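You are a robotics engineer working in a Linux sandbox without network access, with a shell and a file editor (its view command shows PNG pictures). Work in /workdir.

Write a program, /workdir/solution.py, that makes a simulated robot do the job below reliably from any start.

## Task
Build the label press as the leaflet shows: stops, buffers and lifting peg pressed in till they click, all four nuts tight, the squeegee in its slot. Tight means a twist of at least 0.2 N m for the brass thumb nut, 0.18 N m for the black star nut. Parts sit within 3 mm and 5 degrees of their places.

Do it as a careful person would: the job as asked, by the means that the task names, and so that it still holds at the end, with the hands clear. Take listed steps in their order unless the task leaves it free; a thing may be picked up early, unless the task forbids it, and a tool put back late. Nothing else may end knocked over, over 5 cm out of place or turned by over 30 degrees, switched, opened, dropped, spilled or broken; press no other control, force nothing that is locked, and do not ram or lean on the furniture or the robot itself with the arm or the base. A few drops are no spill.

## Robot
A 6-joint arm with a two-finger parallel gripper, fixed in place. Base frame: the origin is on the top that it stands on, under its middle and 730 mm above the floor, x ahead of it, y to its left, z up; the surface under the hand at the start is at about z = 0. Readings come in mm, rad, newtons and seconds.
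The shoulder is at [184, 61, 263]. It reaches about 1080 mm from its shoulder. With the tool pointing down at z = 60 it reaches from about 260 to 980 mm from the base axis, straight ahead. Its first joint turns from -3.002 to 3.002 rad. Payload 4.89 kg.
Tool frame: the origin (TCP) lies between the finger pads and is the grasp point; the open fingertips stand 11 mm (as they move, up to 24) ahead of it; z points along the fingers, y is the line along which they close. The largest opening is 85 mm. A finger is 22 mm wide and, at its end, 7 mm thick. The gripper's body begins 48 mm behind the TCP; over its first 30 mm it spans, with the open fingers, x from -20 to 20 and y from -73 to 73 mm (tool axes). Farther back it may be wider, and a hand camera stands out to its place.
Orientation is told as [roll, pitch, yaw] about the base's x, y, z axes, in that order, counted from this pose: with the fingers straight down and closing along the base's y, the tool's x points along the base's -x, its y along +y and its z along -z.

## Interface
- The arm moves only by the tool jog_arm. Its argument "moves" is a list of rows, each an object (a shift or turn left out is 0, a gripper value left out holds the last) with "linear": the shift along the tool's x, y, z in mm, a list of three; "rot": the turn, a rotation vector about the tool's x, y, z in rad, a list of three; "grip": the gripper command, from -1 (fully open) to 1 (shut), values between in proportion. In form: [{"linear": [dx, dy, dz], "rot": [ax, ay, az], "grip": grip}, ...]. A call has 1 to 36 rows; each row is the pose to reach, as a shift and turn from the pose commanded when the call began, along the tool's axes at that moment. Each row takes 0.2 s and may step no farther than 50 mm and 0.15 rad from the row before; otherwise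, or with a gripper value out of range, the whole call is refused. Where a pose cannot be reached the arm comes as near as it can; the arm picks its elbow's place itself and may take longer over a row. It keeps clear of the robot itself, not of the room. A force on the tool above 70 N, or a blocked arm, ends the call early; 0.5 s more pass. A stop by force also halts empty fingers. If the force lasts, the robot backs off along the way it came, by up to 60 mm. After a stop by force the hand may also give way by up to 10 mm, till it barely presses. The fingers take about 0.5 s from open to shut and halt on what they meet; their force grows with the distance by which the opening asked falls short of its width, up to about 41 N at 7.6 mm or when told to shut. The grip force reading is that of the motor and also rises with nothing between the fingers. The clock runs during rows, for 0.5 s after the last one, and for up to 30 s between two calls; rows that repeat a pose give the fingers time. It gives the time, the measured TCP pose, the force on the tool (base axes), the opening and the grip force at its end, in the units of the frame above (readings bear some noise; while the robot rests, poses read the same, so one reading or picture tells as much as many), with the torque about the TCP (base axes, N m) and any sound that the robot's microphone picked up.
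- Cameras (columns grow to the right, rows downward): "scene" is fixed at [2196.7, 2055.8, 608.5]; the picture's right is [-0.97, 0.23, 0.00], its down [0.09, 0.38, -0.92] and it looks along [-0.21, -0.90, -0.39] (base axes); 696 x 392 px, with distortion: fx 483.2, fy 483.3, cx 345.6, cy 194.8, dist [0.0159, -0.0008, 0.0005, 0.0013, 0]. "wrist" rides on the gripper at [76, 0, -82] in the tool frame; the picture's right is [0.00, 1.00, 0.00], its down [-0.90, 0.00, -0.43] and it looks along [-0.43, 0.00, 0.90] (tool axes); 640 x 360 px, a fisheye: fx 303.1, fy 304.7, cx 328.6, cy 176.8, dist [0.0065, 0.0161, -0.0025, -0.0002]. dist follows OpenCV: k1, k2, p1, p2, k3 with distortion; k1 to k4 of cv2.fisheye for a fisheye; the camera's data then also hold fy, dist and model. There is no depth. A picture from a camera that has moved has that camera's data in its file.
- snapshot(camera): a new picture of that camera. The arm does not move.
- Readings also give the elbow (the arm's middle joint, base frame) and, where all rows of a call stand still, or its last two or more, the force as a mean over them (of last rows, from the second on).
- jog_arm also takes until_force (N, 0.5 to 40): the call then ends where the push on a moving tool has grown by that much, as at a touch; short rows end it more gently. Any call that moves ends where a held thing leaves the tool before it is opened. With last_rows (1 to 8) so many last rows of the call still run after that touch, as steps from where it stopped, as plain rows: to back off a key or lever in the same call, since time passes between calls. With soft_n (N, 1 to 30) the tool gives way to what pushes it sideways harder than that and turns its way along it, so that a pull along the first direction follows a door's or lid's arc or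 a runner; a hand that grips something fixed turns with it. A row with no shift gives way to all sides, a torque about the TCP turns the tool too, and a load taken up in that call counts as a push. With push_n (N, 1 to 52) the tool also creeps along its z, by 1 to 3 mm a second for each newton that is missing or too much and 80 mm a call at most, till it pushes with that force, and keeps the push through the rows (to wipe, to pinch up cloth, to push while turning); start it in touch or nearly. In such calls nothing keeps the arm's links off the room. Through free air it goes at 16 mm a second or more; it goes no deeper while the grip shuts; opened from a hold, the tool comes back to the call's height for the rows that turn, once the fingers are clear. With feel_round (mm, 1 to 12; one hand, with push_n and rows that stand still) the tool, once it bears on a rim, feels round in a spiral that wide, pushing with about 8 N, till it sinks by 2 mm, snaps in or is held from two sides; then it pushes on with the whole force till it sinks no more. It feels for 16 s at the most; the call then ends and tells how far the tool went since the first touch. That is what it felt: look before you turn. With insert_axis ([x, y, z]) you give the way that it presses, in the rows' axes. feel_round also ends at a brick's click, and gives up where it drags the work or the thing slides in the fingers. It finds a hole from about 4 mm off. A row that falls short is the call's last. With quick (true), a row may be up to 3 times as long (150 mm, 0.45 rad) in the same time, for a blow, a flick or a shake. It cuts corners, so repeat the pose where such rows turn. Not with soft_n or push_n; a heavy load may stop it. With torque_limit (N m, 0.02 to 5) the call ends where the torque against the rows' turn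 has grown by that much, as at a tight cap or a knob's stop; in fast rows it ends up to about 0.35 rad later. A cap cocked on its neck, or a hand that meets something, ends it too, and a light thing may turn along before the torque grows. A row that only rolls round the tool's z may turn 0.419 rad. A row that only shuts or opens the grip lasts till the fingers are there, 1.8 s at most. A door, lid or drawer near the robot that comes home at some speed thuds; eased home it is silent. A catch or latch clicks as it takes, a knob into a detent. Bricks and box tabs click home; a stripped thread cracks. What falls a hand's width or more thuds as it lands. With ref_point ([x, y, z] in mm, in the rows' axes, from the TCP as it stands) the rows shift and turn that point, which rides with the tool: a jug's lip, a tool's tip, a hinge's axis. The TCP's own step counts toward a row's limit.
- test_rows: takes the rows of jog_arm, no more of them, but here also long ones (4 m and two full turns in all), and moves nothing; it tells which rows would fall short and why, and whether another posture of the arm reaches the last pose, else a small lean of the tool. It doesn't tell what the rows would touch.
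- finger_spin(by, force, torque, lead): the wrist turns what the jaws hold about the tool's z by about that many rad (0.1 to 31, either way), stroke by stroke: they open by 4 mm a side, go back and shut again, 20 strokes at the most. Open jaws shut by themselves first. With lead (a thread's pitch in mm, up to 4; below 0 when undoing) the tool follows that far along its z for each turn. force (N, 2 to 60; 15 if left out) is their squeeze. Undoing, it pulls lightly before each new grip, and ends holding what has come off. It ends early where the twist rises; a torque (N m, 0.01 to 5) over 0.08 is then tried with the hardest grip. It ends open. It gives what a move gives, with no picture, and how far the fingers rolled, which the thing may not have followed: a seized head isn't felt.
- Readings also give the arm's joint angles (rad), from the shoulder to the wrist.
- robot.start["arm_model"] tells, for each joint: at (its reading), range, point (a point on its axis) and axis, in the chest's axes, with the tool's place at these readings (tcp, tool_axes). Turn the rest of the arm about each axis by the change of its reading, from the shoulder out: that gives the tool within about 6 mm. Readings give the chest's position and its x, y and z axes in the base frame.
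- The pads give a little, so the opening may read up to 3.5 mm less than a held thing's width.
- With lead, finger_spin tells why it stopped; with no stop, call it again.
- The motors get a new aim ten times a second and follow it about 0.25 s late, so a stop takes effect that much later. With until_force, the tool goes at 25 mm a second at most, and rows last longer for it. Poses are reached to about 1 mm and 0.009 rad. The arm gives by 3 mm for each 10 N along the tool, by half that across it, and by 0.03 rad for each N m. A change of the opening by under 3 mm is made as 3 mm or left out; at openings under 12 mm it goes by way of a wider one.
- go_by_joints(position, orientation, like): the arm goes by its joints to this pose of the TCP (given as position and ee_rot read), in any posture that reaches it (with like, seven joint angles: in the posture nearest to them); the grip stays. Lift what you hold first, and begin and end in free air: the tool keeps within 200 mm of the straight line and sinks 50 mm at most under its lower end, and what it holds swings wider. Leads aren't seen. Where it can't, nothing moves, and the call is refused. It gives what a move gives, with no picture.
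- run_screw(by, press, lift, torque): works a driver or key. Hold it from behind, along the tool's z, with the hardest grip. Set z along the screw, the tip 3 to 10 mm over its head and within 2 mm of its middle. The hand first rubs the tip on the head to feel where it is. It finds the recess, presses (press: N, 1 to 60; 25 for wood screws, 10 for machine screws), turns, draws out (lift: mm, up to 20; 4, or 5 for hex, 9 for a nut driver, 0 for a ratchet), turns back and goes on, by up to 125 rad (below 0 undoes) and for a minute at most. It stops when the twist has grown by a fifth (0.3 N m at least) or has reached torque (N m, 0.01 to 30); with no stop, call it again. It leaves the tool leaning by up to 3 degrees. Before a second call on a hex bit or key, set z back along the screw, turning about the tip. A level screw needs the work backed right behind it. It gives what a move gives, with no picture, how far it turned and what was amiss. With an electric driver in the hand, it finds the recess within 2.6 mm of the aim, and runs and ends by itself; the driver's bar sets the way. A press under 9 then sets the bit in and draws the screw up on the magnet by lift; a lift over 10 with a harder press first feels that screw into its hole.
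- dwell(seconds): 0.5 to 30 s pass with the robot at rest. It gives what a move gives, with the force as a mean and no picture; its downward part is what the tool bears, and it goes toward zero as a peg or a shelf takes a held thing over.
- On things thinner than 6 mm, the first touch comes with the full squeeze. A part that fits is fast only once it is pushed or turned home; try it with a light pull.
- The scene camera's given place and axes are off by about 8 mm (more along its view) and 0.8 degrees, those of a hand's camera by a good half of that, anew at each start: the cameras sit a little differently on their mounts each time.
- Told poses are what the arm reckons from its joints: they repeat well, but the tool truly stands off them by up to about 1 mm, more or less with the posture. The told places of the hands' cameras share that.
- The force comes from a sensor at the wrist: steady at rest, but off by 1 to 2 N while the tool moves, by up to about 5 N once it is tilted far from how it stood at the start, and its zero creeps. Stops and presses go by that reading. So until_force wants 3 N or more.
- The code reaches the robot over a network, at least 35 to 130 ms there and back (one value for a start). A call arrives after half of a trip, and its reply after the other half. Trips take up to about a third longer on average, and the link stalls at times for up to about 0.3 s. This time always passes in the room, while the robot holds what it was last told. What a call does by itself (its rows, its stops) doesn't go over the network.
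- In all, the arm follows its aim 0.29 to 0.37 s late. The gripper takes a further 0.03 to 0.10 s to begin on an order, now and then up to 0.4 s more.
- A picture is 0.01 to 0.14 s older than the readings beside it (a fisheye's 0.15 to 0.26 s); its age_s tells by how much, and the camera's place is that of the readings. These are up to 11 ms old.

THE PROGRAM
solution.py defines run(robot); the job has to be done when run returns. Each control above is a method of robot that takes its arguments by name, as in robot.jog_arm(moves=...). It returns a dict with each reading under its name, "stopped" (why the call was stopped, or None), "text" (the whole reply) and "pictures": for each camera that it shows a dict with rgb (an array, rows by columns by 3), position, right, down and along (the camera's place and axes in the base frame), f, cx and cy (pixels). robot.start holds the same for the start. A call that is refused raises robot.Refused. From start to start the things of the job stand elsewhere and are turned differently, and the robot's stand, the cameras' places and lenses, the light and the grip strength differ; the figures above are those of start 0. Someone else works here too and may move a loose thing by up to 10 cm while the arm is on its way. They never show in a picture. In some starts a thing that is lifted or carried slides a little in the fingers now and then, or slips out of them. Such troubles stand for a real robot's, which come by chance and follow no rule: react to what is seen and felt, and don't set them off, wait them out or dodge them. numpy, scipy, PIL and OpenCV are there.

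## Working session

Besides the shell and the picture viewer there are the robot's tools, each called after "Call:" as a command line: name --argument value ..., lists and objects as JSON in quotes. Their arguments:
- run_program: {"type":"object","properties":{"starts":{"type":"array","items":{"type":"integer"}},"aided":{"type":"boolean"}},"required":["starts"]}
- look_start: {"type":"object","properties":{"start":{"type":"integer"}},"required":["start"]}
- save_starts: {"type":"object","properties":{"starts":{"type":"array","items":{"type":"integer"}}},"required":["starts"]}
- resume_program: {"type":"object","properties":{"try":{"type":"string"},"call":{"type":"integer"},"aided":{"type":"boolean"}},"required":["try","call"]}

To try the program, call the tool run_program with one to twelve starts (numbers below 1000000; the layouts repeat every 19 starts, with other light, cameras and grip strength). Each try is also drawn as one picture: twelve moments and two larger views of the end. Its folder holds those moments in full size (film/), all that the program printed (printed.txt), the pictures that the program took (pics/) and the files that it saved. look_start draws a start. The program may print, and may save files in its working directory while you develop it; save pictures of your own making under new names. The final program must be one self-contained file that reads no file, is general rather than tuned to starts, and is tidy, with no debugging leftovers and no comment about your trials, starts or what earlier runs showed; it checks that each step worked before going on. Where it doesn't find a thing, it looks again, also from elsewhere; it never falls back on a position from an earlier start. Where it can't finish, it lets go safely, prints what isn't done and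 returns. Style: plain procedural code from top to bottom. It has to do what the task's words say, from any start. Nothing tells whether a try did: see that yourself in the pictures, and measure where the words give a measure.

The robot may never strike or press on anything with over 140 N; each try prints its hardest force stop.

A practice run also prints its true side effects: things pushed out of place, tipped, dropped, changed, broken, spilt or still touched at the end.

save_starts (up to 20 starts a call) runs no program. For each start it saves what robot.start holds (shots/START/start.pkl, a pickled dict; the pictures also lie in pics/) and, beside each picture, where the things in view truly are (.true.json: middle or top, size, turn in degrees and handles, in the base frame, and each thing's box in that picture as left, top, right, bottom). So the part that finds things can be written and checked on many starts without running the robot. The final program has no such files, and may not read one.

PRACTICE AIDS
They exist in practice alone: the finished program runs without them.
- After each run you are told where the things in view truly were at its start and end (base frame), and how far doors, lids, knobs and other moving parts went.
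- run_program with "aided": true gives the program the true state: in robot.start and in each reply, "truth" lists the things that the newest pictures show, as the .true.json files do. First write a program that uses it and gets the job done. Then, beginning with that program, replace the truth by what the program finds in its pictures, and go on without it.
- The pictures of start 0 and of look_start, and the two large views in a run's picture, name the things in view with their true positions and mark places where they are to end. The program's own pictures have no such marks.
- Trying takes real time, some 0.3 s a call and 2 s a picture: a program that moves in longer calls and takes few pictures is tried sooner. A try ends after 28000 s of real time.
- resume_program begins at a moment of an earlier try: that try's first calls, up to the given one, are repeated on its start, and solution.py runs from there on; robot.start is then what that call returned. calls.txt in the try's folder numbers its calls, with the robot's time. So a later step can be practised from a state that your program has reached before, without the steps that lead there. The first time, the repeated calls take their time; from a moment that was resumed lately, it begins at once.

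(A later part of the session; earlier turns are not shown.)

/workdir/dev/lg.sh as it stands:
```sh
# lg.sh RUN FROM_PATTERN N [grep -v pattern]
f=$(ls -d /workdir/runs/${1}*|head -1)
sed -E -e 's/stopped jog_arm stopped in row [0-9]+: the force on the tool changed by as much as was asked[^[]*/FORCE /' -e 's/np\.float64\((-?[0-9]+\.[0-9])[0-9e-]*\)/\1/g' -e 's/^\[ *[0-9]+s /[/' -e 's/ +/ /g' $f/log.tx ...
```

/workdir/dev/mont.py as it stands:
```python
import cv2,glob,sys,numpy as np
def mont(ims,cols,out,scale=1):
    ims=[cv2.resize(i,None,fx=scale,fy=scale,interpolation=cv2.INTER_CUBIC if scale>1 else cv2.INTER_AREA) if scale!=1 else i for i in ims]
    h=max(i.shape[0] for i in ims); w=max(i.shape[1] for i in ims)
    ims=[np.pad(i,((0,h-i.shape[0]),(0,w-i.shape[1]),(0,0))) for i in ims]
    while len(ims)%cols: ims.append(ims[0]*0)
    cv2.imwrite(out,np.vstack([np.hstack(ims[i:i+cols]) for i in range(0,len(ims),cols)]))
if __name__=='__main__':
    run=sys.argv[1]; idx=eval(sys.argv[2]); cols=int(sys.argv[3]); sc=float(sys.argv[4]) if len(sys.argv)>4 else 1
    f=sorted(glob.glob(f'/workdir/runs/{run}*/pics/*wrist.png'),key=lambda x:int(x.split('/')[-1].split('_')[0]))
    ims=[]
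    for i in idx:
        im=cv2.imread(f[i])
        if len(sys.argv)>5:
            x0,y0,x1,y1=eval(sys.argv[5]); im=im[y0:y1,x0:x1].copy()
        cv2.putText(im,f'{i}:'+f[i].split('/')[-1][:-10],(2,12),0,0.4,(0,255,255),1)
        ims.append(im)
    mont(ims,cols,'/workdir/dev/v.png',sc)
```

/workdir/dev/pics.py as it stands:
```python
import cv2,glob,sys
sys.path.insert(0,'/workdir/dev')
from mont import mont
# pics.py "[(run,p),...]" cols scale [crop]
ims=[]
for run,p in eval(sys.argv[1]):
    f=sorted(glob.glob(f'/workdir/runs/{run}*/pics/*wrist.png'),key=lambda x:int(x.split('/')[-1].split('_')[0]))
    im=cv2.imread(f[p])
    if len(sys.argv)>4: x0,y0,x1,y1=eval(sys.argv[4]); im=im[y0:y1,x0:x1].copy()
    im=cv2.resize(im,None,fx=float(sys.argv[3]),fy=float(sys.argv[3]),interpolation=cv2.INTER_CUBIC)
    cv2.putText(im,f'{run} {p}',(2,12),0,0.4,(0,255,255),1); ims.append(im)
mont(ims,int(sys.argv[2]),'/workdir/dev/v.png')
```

```bash
cd /workdir; bash dev/lg.sh 032_start57 "STEP 4" 24 | cut -c1-170; echo; bash dev/lg.sh 032_start60 "STEP 0" 75 "FORCE\|  press \[\| press \[" | cut -c1-170
```

```text
[c241 p54] STEP 4 ('buffer', 'base', (104, 60, 14.0))
[c241 p54] plan buffer [ 534.6 -125.9 18. ] yaw 69 tilt 90 score 0.59 sh 0.65 None
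[c246 p54] nudge [-8.42 20.33 0. ] [0.4, -1.1, 0.9] [ 534.6 -125.9 50.4]
[c247 p54] nudged [-1.1, -0.4, 7.6] [ 526.7 -105.7 49.7]
[c253 p56] search buffer [ 526.17 -105.55] 54.0 ['buffer [ 531.9 -116.7 15.4] yaw -0 tilt 0 score 0.39 sh 0.45']
[c253 p56] plan buffer [ 531.9 -116.7 15.4] yaw -0 tilt 0 score 0.39 sh 0.45 ('goal', 2.5, 18.0, -0.0)
[c257 p57] measure buffer [0.19 0.13 0. ] [-0.4 0.42 0. ] 0.14 0.23 0.38
[c257 p57] MISHAP the buffer is not where it was
[c263 p59] refit base [ 0.23 -0.4 0.05] [ 0.82 -0.13 1.92] 0.87
[c267 p61] measure buffer [-1.29 -0.33 0.48] [ 3.89 -6.43 -0.09] 0.17 0.23 0.53
[c267 p61] search buffer [ 531.88 -116.74] 54.0 []
[c275 p65] search buffer [ 531.88 -116.74] 159.0 ['star nut [498.4 -8. 20. ] yaw 0 tilt 0 score 0.90 sh 0.95', 'buffer [ 531.5 -116.4 15.4] yaw 0 tilt 0 score 0.35 sh 0.4
[c275 p65] plan buffer [ 531.5 -116.4 15.4] yaw 0 tilt 0 score 0.35 sh 0.42 ('goal', 2.4, 18.0, -0.0)
[c279 p66] measure buffer [0.72 0.33 0.01] [-0.88 0.18 0. ] 0.21 0.31 0.47
[c279 p66] MISHAP the buffer is not where it was
[c285 p68] refit base [-0.02 0.08 -0.06] [ 0.51 0.31 -0.13] 0.87
[c289 p70] measure buffer [-0.99 -0.11 0.63] [-2.55 -6.88 -0.14] 0.25 0.34 0.54
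[c289 p70] search buffer [ 531.45 -116.36] 54.0 []
[c297 p74] search buffer [ 531.45 -116.36] 159.0 ['star nut [498.4 -8.2 20. ] yaw 0 tilt 0 score 0.88 sh 0.94', 'buffer [ 531.7 -116.6 15.4] yaw 0 tilt 0 score 0.36 sh 0.
[c297 p74] plan buffer [ 531.7 -116.6 15.4] yaw 0 tilt 0 score 0.36 sh 0.44 ('goal', 2.4, 18.0, -0.0)
[c301 p75] measure buffer [0.36 0.31 0. ] [-0.71 -0.08 0. ] 0.2 0.29 0.45
[c301 p75] MISHAP the buffer is not where it was
[c307 p77] refit base [-0.16 -0.21 -0.08] [ 0.07 -0.26 -0.34] 0.88
[c311 p79] measure buffer [-0.86 -0.09 0.46] [-1.26 -7.29 -0.09] 0.25 0.34 0.56

[c53 p26] STEP 0 ('stop', 'base', (-28, -25, 14.0))
[c53 p26] plan stop [ 561.7 -249.1 26.5] yaw -0 tilt 0 score 0.78 sh 0.88 ('goal', 2.3, 14.0, -0.0)
[c57 p27] measure stop [ 0.28 -0.01 -0.01] [-2.02 -2.74 -0. ] 0.73 0.83 0.78
[c59 p27] pick short -0.15 [-0.3, 0.2, 0.1]
[c60 p27] gap 13.6 14.0 [-0.1, 0.3, 0.4]
[c62 p27] stopped jog_arm stopped in row 6: the held thing left the tool; the commanded pose is now the measured one [533.3, -467.0, 112.9] [-0.3, 0.7, -0.6]
[c62 p27] MISHAP the hand was stopped on its way
[c68 p29] refit base [0.1 0. 0.04] [ 0.23 -0.65 -0.99] 0.81
[c72 p31] measure stop [ 0.82 -1.04 -0.15] [ 1.95 4.89 -0. ] 0.0 0.06 0.0
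[c72 p31] search stop [ 532.02 -457.51] 52.0 ['stop [ 533.9 -465.5 19.5] yaw -0 tilt 0 score 0.50 sh 0.54']
[c72 p31] plan stop [ 561.7 -205. 26.5] yaw 0 tilt 0 score 0.74 sh 0.82 ('goal', 6.9, 14.0, 3.3)
[c76 p32] measure stop [ 0.15 0.04 -0. ] [-1.64 -1.92 0. ] 0.62 0.72 0.75
[c78 p32] pick short 0.11 [-0.8, -0.1, -0.4]
[c79 p32] gap 13.6 14.0 [-1.2, -0.1, 0.1]
[c83 p33] refit base [ 0.04 -0.37 -0.12] [ 1.03 0.79 -0.73] 0.77
[c83 p33] measure stop [-0.44 0.66 -0.2 ] [ 0.33 -0.12 -0. ] 0.26 0.45 0.33
[c85 p33] fit_in 0 (0, 0) left 20.9 depth 3.3 [-0.2, 0.5, 0.0] [-0.06, -0.02, 0.0]
[c87 p34] refit base [-0.04 0.09 0.07] [ 0.29 0.2 -0.65] 0.77
[c87 p34] measure stop [-0.23 -0.29 0.07] [ 0.24 0.07 -0. ] 0.08 0.2 0.16
[c87 p34] measure stop [-0.94 -0.26 -0.21] [-20.73 -3.71 0.03] 0.12 0.27 0.21
[c87 p34] MISHAP the stop has shifted in the fingers
[c98 p36] refit base [-0.12 0.41 0.06] [-0.07 -0.55 1.45] 0.84
[c102 p38] measure stop [0.48 0.32 0.61] [-4.32 2.74 -0.02] 0.29 0.5 0.34
[c102 p38] search stop [ 561.17 -205.03] 52.0 ['stop [ 561.4 -205. 26.5] yaw -0 tilt 0 score 0.75 sh 0.83']
[c102 p38] plan stop [ 561.4 -205. 26.5] yaw -0 tilt 0 score 0.75 sh 0.83 ('goal', 7.2, 14.0, 4.9)
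[c106 p39] measure stop [ 0.01 0.11 -0.01] [-0.75 1.61 -0. ] 0.73 0.85 0.73
[c108 p39] pick short -0.01 [-0.1, 0.2, -0.8]
[c109 p39] gap 13.6 14.0 [0.1, 0.3, -0.7]
[c113 p40] refit base [-0.13 -0.74 -0.08] [-0.79 0.42 1.54] 0.8
[c113 p40] measure stop [0.35 0.77 0.18] [-0.84 0.13 0. ] 0.43 0.52 0.68
[c115 p40] fit_in 0 (0, 0) left 23.9 depth 4.93 [-0.2, 0.4, -0.2] [0.04, -0.01, 0.0]
[c117 p41] refit base [0.37 0.23 0.13] [-0.22 0.51 -1.36] 0.83
[c117 p41] measure stop [-0.1 -0.51 -0.12] [ 0.76 0.05 -0. ] 0.14 0.29 0.23
[c117 p41] measure stop [ 0.07 -2.55 5.04] [63.6 13.44 -0.33] 0.81 0.96 0.7
[c119 p41] fit_in 1 (0, 0) left 3.78 depth 4.93 [0.1, -0.1, -0.3] [0.04, 0.02, 0.0]
[c125 p42] refit base [-0.11 0.08 -0.18] [0.13 0.38 0.26] 0.81
[c125 p42] measure stop [ 0.04 -0.12 1.52] [ 1.56 0.97 -0. ] 0.57 0.63 0.8
[c148 p42] MISHAP the stop did not click
[c154 p44] refit base [-0.05 0.47 -0.12] [-0.31 -0.81 -1.2 ] 0.82
[c158 p46] measure stop [2.25 0.96 0.55] [-4.89 10.18 0.01] 0.18 0.33 0.3
[c158 p46] search stop [ 533.13 -457.58] 52.0 ['stop [ 535.5 -500.2 21. ] yaw 90 tilt 90 score 0.73 sh 0.76', 'stop [ 533.9 -469.1 20.9] yaw 97 tilt 95 score 0.66 sh 0.74
[c158 p46] plan stop [ 535.5 -500.2 21. ] yaw 90 tilt 90 score 0.73 sh 0.76 (array([ 561.56, -204.26, 21. ]), 8.5, 14.0, 4.1)
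[c162 p47] measure stop [-0.17 -0.65 -0.02] [ 4.77 0.06 -1.71] 0.61 0.71 0.74
[c164 p47] pick short -0.23 [0.4, -0.3, -1.3]
[c165 p47] gap 13.6 14.0 [-0.1, -0.5, -0.4]
[c169 p48] refit fittings board [ 0.6 -0.36 0.13] [-0.84 -0.18 -0.7 ] 0.94
[c169 p48] measure stop [ 0.49 -0.01 -0.69] [0.27 0.58 0. ] 0.49 0.58 0.7
[c171 p48] fit_in 0 (0, 0) left 3.63 depth 4.14 [2.9, 1.7, -3.2] [0.12, 0.58, 0.37]
[c174 p49] measure stop [ 0.3 -0.61 -0.01] [0.64 1.85 0. ] 0.68 0.76 0.81
[c174 p49] plan stop [ 561.9 -204.9 26.5] yaw 147 tilt 0 score 0.73 sh 0.76 ('goal', 6.5, 14.0, 4.8)
[c179 p50] measure stop [-0.09 0.02 -0.01] [0.16 1.3 0. ] 0.68 0.77 0.78
[c181 p50] pick short -0.15 [0.4, 0.2, -0.7]
[c182 p50] gap 13.6 14.0 [0.4, -0.1, -0.9]
[c186 p51] refit base [-0.04 -0.55 0.45] [ 0.51 -0. 2.08] 0.83
[c186 p51] measure stop [0.48 0.16 0.03] [-0.13 0.07 -0. ] 0.43 0.58 0.55
[c188 p51] fit_in 0 (0, 0) left 16.08 depth 4.83 [-0.4, 0.0, 0.4] [0.07, -0.05, 0.01]
[c190 p52] refit base [-0.01 -0.07 0.11] [-0.14 0.36 -0.33] 0.84
[c190 p52] measure stop [0.11 0.88 0.22] [-1.12 0.02 0. ] 0.11 0.42 0.07
[c190 p52] measure stop [ 0.35 -1.59 2.95] [48.72 4.26 0.03] 0.74 0.92 0.65
[c192 p52] fit_in 1 (0, 0) left 5.5 depth 4.83 [-0.6, -0.7, 2.3] [0.12, -0.05, -0.02]
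[c197 p53] refit base [ 0.11 0.18 -0.21] [-0.12 0.49 -0.72] 0.86
[c197 p53] measure stop [-0.08 -0.14 1.35] [ 1.47 -0.96 0. ] 0.0 0.13 0
[c197 p53] MISHAP the stop is not where it was put
[c203 p55] refit base [-0.13 0.29 0.06] [ 0. -0.48 0.82] 0.85
[c207 p57] measure stop [ 1.82 1.12 -0.39] [-7.51 6.62 -0.02] 0.09 0.29 0.11
[c207 p57] search stop [ 533.03 -457.45] 52.0 ['stop [ 556.6 -490. 21.3] yaw 69 tilt 93 score 0.67 sh 0.78', 'stop [ 532.5 -472.2 21. ] yaw 90 tilt 90 score 0.62 sh 0.64'
[c207 p57] plan stop [ 325.3 -155.1 16. ] yaw 84 tilt 90 score 0.66 sh 0.71 (array([ 476. , -228. , 16.28]), 1.1, 19.7, -0.0)
[c211 p58] measure stop [-1.53 0.13 0.02] [ 2.13 -0.37 -2.06] 0.89 0.91 0.96
[c213 p58] pick short -0.06 [0.9, 0.6, -0.6]
[c214 p58] gap 20.1 19.7 [0.4, 0.7, -0.5]
[c221 p59] measure stop [1.79 0.24 0.01] [0.39 0.01 0.66] 0.88 0.92 0.92
[c221 p59] plan stop [ 477.6 -222.3 16.3] yaw 2 tilt 90 score 0.66 sh 0.71 (array([ 562.12, -204.68, 21.21]), 9.1, 14.0, 3.8)
[c226 p60] measure stop [ 0.06 0.93 -0.02] [ 2.01 0.06 20.3 ] 0.58 0.64 0.84
[c228 p60] pick short -0.65 [0.2, 0.6, -0.8]
[c229 p60] gap 13.6 14.0 [0.1, 0.0, -0.7]
```

```bash
cd /workdir; python3 dev/pics.py "[('032_start57',56),('032_start57',57),('032_start57',61),('032_start60',30),('032_start60',31),('032_start60',33),('032_start60',34),('032_start60',42),('032_start60',46)]" 3 1.7 "(200,60,460,280)"
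```

```text
(no output)
```

View /workdir/dev/v.png

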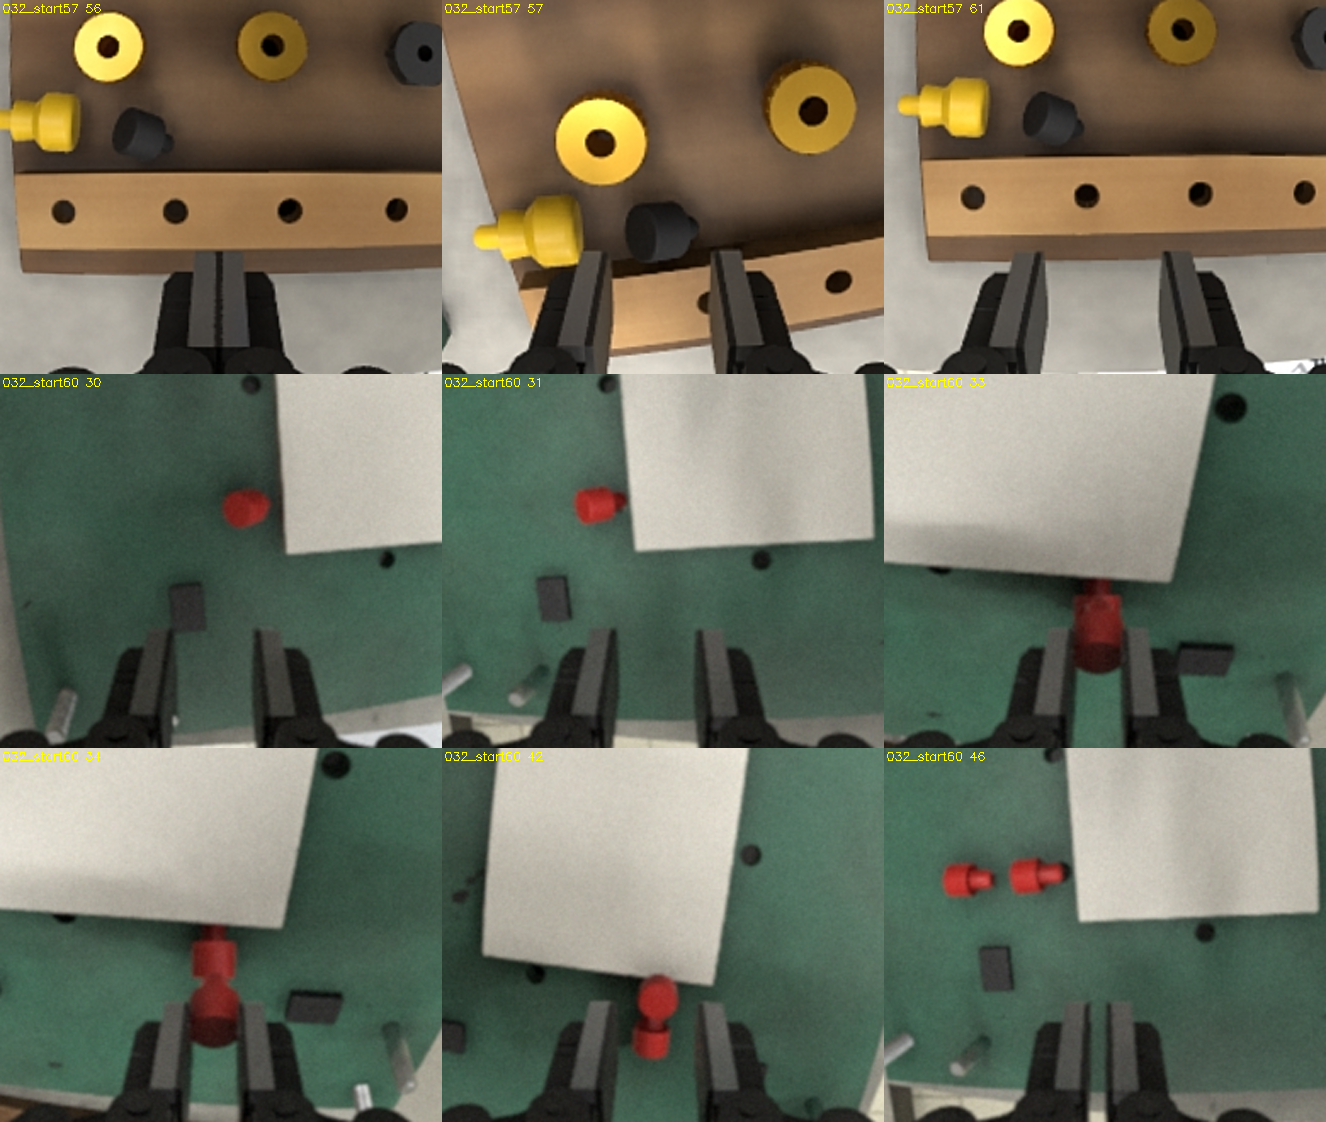

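```bash
cd /workdir; for r in 58 59 61; do echo == $r; grep -B2 -A1 "passed its limit\|was stopped\|is blocked" runs/032_start$r/log.txt | sed -E -e 's/stopped jog_arm stopped in row ([0-9]+): the force on the tool (passed its limit|changed)[^[]*/STOP \1 \2 /' -e 's/np\.float64\((-?[0-9]+\.[0-9])[0-9e-]*\)/\1/g' -e 's/^\[ *[0-9]+s /[/' -e 's/ +/ /g' | cut -c1-150; done
```

```text
== 58
[c175 p43] gap 16.8 18.0 [-0.1, 0.5, 0.7]
[c177 p43] stopped jog_arm stopped in row 10: the held thing left the tool; the commanded pose is now the measured one [544.7, -448.4, 113.4] [0.1, 0.
[c177 p43] MISHAP the hand was stopped on its way
[c183 p45] refit base [-0.22 -0.18 -0.13] [-0.19 -0.23 0.21] 0.89
--
[c250 p67] press [ 3.2 -3.5 18.2] [ 546.4 -450.5 44.4] False
[c251 p67] press [ 1.5 -4.4 11.4] [ 546.8 -450.3 38.7] False
[c252 p67] STOP 3 passed its limit [545.7, -449.2, 39.6] [0.9, -0.7, 1.8]
[c252 p67] press [ 0.9 -1.2 1.4] [ 545.7 -449.2 39.6] False
[c253 p67] press [-2.3 4.8 7.6] [ 546. -449.6 38.7] False
[c254 p67] STOP 3 passed its limit [545.5, -449.4, 38.8] [0.3, 0.7, 1.4]
[c254 p67] press [0.3 0.2 1. ] [ 545.5 -449.4 38.8] False
[c255 p67] press [-0.1 0.3 4.2] [ 545.7 -449.7 38.7] False
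[c256 p67] STOP 3 passed its limit [545.9, -449.6, 38.8] [0.3, 0.7, 4.0]
[c256 p67] press [0.3 0.2 3.6] [ 545.9 -449.6 38.8] False
[c257 p67] STOP 2 passed its limit [545.7, -449.7, 38.8] [0.1, 0.6, 1.1]
[c257 p67] press [0.1 0.1 0.7] [ 545.7 -449.7 38.8] False
--
[c259 p67] press [-1.9 2.4 9.3] [ 545.8 -449.9 38.7] False
[c260 p67] press [-0.3 2.5 13.1] [ 545.7 -449.9 38.7] False
[c261 p67] STOP 3 passed its limit [545.5, -448.9, 38.9] [-1.9, 1.7, 1.5]
[c261 p67] press [-1.9 1.2 1.1] [ 545.5 -448.9 38.9] False
--
[c385 p83] gap 26.0 26.0 [-0.3, 0.6, -0.1]
[c386 p83] stopped jog_arm stopped in row 4: the held thing left the tool; the commanded pose is now the measured one [334.7, -115.0, 103.0] [0.2, 0.1
[c386 p83] MISHAP the hand was stopped as it rose
[c392 p85] refit base [ 0.28 -0.19 -0.4 ] [-0.26 -0.23 -1.41] 0.91
--
[c436 p94] gap 66.0 66.0 [0.1, 0.2, 0.4]
[c437 p94] stopped jog_arm stopped in row 4: the held thing left the tool; the commanded pose is now the measured one [417.1, 1.5, 102.0] [-0.3, 0.4, 
[c437 p94] MISHAP the hand was stopped as it rose
[c443 p96] refit base [ 0.14 -0.03 -0.52] [-0.38 -0.66 -0.38] 0.9
== 59
[c81 p30] fit_in 0 (0, 0) left 3.24 depth 3.79 [-4.1, -0.3, -2.2] [0.06, 0.03, -0.1]
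[c81 p30] press [0. 0. 0.] [ 515.6 -406.4 36. ] False
[c82 p30] STOP 3 passed its limit [517.1, -406.6, 36.6] [-6.4, -1.6, -1.1]
[c82 p30] press [-2.3 -1.3 1.1] [ 517.1 -406.6 36.6] False
--
[c135 p39] press [0. 0. 0.] [ 514.5 -451.5 39.3] False
[c136 p39] press [-1.3 0.4 -0.2] [ 514.7 -451.6 39.1] False
[c137 p39] STOP 1 passed its limit [514.8, -451.8, 38.9] [-2.3, -0.4, 1.7]
[c137 p39] press [1.1 0.4 3.3] [ 514.8 -451.8 38.9] False
[c138 p39] press [-2.9 -0.6 1.3] [ 515.4 -451.8 38.9] False
[c139 p39] STOP 3 passed its limit [515.3, -451.8, 38.9] [-4.5, -1.2, -0.4]
[c139 p39] press [-1.1 -0.4 1.2] [ 515.3 -451.8 38.9] False
--
[c141 p39] press [-2.9 -1.1 2.6] [ 515.6 -451.7 38.9] False
[c142 p39] press [-5.8 -0.1 5.2] [ 515.8 -451.8 38.8] False
[c143 p39] STOP 2 passed its limit [515.5, -451.9, 38.8] [-5.7, -0.4, 0.2]
[c146 p40] refit base [ 0.13 0.07 -0.33] [-0.49 -1.28 0.07] 0.81
== 61
[c293 p65] refit base [-0.57 0.81 0.01] [ 0.03 -0.07 0.37] 0.86
[c293 p65] measure shim [ 0.42 -0.47 0.01] [ 0.03 -2.58 0. ] 0.85 0.85 0.98
[c295 p65] STOP 21 passed its limit [346.9, -539.5, 37.6] [0.3, 0.1, 0.3]
[c295 p65] fit_in 0 (0, 0) left 1.23 depth 1.53 [0.3, 0.1, 0.3] [0.02, 0.03, -0.01]
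--
[c310 p68] refit base [ 0.27 -0.12 -0.33] [ 0.22 -0.68 -0.54] 0.9
[c310 p68] measure shim [ 0.53 -0.16 0.02] [-0.31 -2.07 1.86] 0.84 0.86 0.95
[c312 p68] STOP 21 passed its limit [345.8, -337.0, 38.0] [0.2, 0.5, 0.0]
[c312 p68] fit_in 0 (0, 0) left 1.66 depth 1.52 [0.2, 0.5, 0.0] [-0.06, 0.01, 0.01]
[c313 p68] STOP 1 passed its limit [345.6, -336.4, 37.3] [0.5, 0.2, 0.1]
[c315 p69] refit base [-0.89 0.52 0.19] [-0.42 -0.17 -2. ] 0.75
```

```bash
cd /workdir; for r in 59 62 61 58 63; do echo == $r; grep -v "press \[\|stopped jog\|refit" runs/032_start$r/log.txt | grep -B5 -A3 "where it was\|did not get\|slipped" | sed -E -e 's/np\.float64\((-?[0-9]+\.[0-9])[0-9e-]*\)/\1/g' -e 's/^\[ *[0-9]+s /[/' -e 's/ +/ /g' | cut -c1-140; done
```

```text
== 59
[c97 p31] plan stop [ 395.3 -265. 16. ] yaw 2 tilt 90 score 0.70 sh 0.76 (array([ 480., -208., 16.]), 1.7, 19.7, -0.0)
[c102 p32] measure stop [0.17 2.43 0.02] [-0.22 -1.27 20.71] 0.87 0.89 0.96
[c104 p32] pick short 0.71 [0.3, 0.0, 0.6]
[c105 p32] gap 20.1 19.7 [-0.1, -0.7, 0.2]
[c112 p33] measure stop [-0.89 0.32 -0. ] [ 2.26 0.09 -32.05] 0.28 0.53 0.28
[c112 p33] MISHAP the stop is not where it was put
[c122 p37] measure stop [ 0.92 0.01 -0.12] [-16.2 -0.36 13.04] 0.08 0.29 0.08
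[c122 p37] search stop [ 479.84 -202.5 ] 52.0 ['stop [ 475.5 -202.4 16. ] yaw -90 tilt 90 score 0.71 sh 0.75']
[c122 p37] plan stop [ 475.5 -202.4 16. ] yaw -90 tilt 90 score 0.71 sh 0.75 ('goal', 10.0, 14.0, 3.9)
--
[c190 p45] measure stop [ 0.15 -2.76 6.5 ] [30.97 2.03 -0.08] 0.65 1.0 0.43
[c192 p45] fit_in 1 (0, 0) left 11.84 depth 4.04 [-0.3, 0.3, -0.3] [-0.06, -0.06, 0.04]
[c195 p45] fit_in 2 [1. 0.] left 20.3 depth 4.04 [-0.4, 0.4, -0.5] [-0.09, -0.08, 0.03]
[c198 p45] fit_in 3 [0.5 0.87] left 4.1 depth 4.04 [0.0, 0.2, -0.4] [-0.05, -0.05, 0.02]
[c220 p46] measure stop [ 0.05 -0.08 0.86] [ 0.9 0.66 -0. ] 0.0 0.11 0
[c220 p46] MISHAP the stop is not where it was put
[c230 p50] measure stop [ 3.2 -1.42 -0.76] [16.78 12.54 -0.06] 0.0 0.53 0
[c230 p50] search stop [ 438.17 -372.65] 52.0 ['stop [ 454. -366.3 21. ] yaw -100 tilt 93 score 0.64 sh 0.75']
[c230 p50] plan stop [ 454. -366.3 21. ] yaw -100 tilt 93 score 0.64 sh 0.75 (array([ 562.66, -249.82, 21. ]), 9.9, 14.0, 4.9)
== 62
[c130 p37] plan stop [ 528.1 -234.5 16. ] yaw -55 tilt 90 score 0.75 sh 0.81 (array([480. , -80. , 15.42]), 1.0, 14.0, -0.0)
[c135 p38] measure stop [-0.52 1.94 -0.01] [ 0.05 -0.41 17.3 ] 0.74 0.88 0.72
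[c137 p38] pick short 0.23 [1.1, -0.3, 0.8]
[c138 p38] gap 13.9 14.0 [0.9, 0.8, 0.1]
[c145 p39] measure stop [ 0.53 -0.73 0. ] [ 0.08 0. -11.62] 0.0 0.09 0.0
[c145 p39] MISHAP the stop is not where it was put
[c155 p43] measure stop [1.48 0.39 0.11] [-0.55 -0.02 -6.17] 0.0 0.11 0.0
[c155 p43] search stop [479.84 -74.5 ] 52.0 ['stop [460.5 -73.1 15. ] yaw 90 tilt 90 score 0.81 sh 0.86']
[c155 p43] plan stop [460.5 -73.1 15. ] yaw 90 tilt 90 score 0.81 sh 0.86 (array([480. , -80. , 15.42]), 3.5, 14.0, -0.0)
--
[c436 p84] STEP 15 ('strip', 'hinge bar', (31, 0, 26))
[c436 p84] plan strip [ 613.8 -739.6 13. ] yaw -1 tilt 0 score 0.42 sh 0.47 ('goal', 3.6, 20.0, 0.3)
[c440 p85] measure strip [ 0.36 0.89 -0.03] [-2.54 -1.77 0.13] 0.49 0.51 0.93
[c442 p85] pick short -0.31 [0.2, 0.5, 0.4]
[c443 p85] gap 0.0 20.0 [0.4, 0.3, -0.9]
[c443 p85] MISHAP the fingers did not get the strip
[c453 p89] measure strip [ 3.47 -0.5 -1.23] [79.41 26.13 27.76] 0.3 0.43 0.51
[c453 p89] search strip [ 614.12 -738.74] 120.66 ['strip [ 622. -740. 4.] yaw 177 tilt 0 score 0.94 sh 1.00']
[c453 p89] plan strip [ 622. -740. 4.] yaw 177 tilt 0 score 0.94 sh 1.00 None
--
[c496 p96] spin -6.5 the twist at the wrist rose to the torque asked for
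[c499 p97] measure star nut [0.57 0.17 0.12] [ 3.27 10.9 -0.01] 0.71 0.78 0.83
[c499 p97] STEP 17 ('star nut', 'hinge bar', (31, 45, 34))
[c499 p97] plan star nut [ 500.1 -109.3 20. ] yaw 0 tilt 0 score 0.86 sh 0.92 ('goal', 0.5, 25.2, -0.0)
[c503 p98] measure star nut [-1.4 -0.59 -0. ] [ 0.37 -0.91 -0. ] 0.0 0.05 0.0
[c503 p98] MISHAP the star nut is not where it was
[c513 p102] measure star nut [0.2 0.06 0.01] [-0.84 1.52 -0. ] 0.0 0.01 0
[c513 p102] search star nut [ 500.08 -109.34] 57.6 ['star nut [511.6 -82.1 19. ] yaw 0 tilt 0 score 0.79 sh 0.87']
[c513 p102] plan star nut [511.6 -82.1 19. ] yaw 0 tilt 0 score 0.79 sh 0.87 ('goal', 0.5, 25.2, -0.0)
== 61
[c305 p67] pick short -0.52 [-0.1, -0.2, 0.6]
[c306 p67] gap 26.0 26.0 [-0.1, -0.1, 0.2]
[c310 p68] measure shim [ 0.53 -0.16 0.02] [-0.31 -2.07 1.86] 0.84 0.86 0.95
[c312 p68] fit_in 0 (0, 0) left 1.66 depth 1.52 [0.2, 0.5, 0.0] [-0.06, 0.01, 0.01]
[c315 p69] measure shim [-0.13 0.1 -1.14] [-0.54 -2.09 -2.46] 0.0 0.1 0
[c315 p69] MISHAP the shim is not where it was put
[c325 p73] measure shim [ 0.62 0.53 -1.22] [-26.27 3.46 1.36] 0.81 0.82 0.97
[c325 p73] STEP 7 ('block', 'base', (-95, -101, 19))
[c325 p73] plan block [ 329.7 -194. 16.4] yaw 90 tilt 0 score 0.84 sh 0.99 ('goal', 2.1, 26.0, -0.0)
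== 58
[c66 p28] fit_in 0 (0, 0) left 1.08 depth -0.0 [1.0, 0.2, 1.4] [-0.06, 0.04, -0.01]
[c76 p29] measure stop [ 0.1 -0.07 0.3 ] [0.79 0.68 0. ] 0.78 0.8 0.94
[c76 p29] STEP 1 ('stop', 'base', (-28, 25, 14.0))
[c76 p29] plan stop [ 322. -182.8 14.8] yaw 83 tilt 89 score 0.89 sh 0.97 (array([ 428., -688., 16.]), 0.5, 19.7, -0.0)
[c81 p30] measure stop [0. 0. 0.] [-0. -0. 0.] 0.0 0.0 0.0
[c81 p30] MISHAP the stop is not where it was
[c91 p34] measure stop [0. 0. 0.] [-0. -0. 0.] 0.0 0.0 0.0
[c91 p34] search stop [ 322.01 -182.8 ] 52.0 ['stop [ 348.7 -182. 16. ] yaw -44 tilt 90 score 0.70 sh 0.72']
[c91 p34] plan stop [ 469.2 -219.2 16. ] yaw 115 tilt 90 score 0.74 sh 0.77 ('goal', 10.5, 14.0, 3.2)
--
[c187 p47] measure buffer [-0.62 -0.52 -0.26] [ 3.37 -2.32 -0.05] 0.0 0.06 0.0
[c187 p47] search buffer [ 544.45 -447.88] 54.0 []
[c195 p51] search buffer [ 544.45 -447.88] 159.0 ['buffer [ 465. -291.8 34.3] yaw -0 tilt 0 score 0.32 sh 0.48']
[c195 p51] plan buffer [ 465. -291.8 34.3] yaw -0 tilt 0 score 0.32 sh 0.48 ('goal', 0.3, 18.0, -0.0)
[c199 p52] measure buffer [ 0.08 1.18 -0. ] [-1.22 0.28 -0. ] 0.05 0.19 0.08
[c199 p52] MISHAP the buffer is not where it was
[c209 p56] measure buffer [ 0.08 0.21 -0.37] [-5.59 -6.04 0.02] 0.1 0.24 0.18
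[c209 p56] search buffer [ 465.01 -291.76] 54.0 []
[c217 p60] search buffer [ 465.01 -291.76] 159.0 ['buffer [ 547.6 -379.1 20.4] yaw 0 tilt 0 score 0.47 sh 0.59']
[c217 p60] plan buffer [ 547.6 -379.1 20.4] yaw 0 tilt 0 score 0.47 sh 0.59 ('goal', 0.3, 18.0, -0.0)
[c221 p61] measure buffer [-0.89 1.45 -0.01] [-1.34 -1.02 -0. ] 0.19 0.32 0.36
[c221 p61] MISHAP the buffer is not where it was
[c231 p65] measure buffer [-0.1 0.23 5.39] [ 4.45 -1.91 0.04] 0.42 0.44 0.9
[c231 p65] plan buffer [ 547.5 -378.9 25.7] yaw -51 tilt 0 score 0.47 sh 0.59 ('goal', 0.3, 18.0, -0.0)
[c235 p66] measure buffer [ 1.21 -1.41 0.02] [ 6.87 -0.6 0.16] 0.84 0.87 0.93
== 63
[c83 p30] pick short 0.07 [0.3, 0.3, 0.5]
[c84 p30] gap 13.6 14.0 [0.3, 0.4, 0.2]
[c88 p31] measure stop [-0.04 0.05 -0. ] [ 0.05 0.27 -0. ] 0.51 0.83 0.38
[c90 p31] fit_in 0 (0, 0) left 8.97 depth -0.0 [0.5, 0.3, 1.5] [-0.04, 0.05, 0.0]
[c91 p31] felt [ 0.15 -1.02 8.77] [-0.3, 1.0, 1.8]
[c91 p31] MISHAP the stop slipped out of the fingers
[c102 p35] measure stop [ 0.71 -0.31 -1.44] [7.33 8.19 0.02] 0.5 0.55 0.84
[c111 p35] STEP 2 ('stop', 'base', (30, -53, 14.0))
[c111 p35] plan stop [ 497.1 -225. 26.5] yaw -0 tilt 0 score 0.70 sh 0.79 ('goal', 2.5, 14.0, -0.0)
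--
[c423 p84] STEP 17 ('star nut', 'hinge bar', (31, 45, 34))
[c423 p84] plan star nut [ 284.4 -132. 20. ] yaw -0 tilt 0 score 0.81 sh 0.87 (array([ 480., -632., 9.]), 0.9, 25.2, -0.0)
[c427 p85] measure star nut [ 0.15 -0.14 -0. ] [ 0.15 0.41 -0. ] 0.72 0.77 0.86
[c429 p85] pick short 0.43 [0.1, 0.5, -0.4]
[c430 p85] gap 0.0 25.2 [-0.1, 0.2, -0.3]
[c430 p85] MISHAP the fingers did not get the star nut
[c440 p89] measure star nut [-0.28 -0.46 -0.22] [ 3.15 -1.87 -0. ] 0.0 0.01 0.0
[c440 p89] search star nut [ 284.53 -132.1 ] 57.6 []
[c448 p93] search star nut [ 284.53 -132.1 ] 162.6 ['star nut [265.9 -68.4 20. ] yaw 0 tilt 0 score 0.91 sh 0.95']
```

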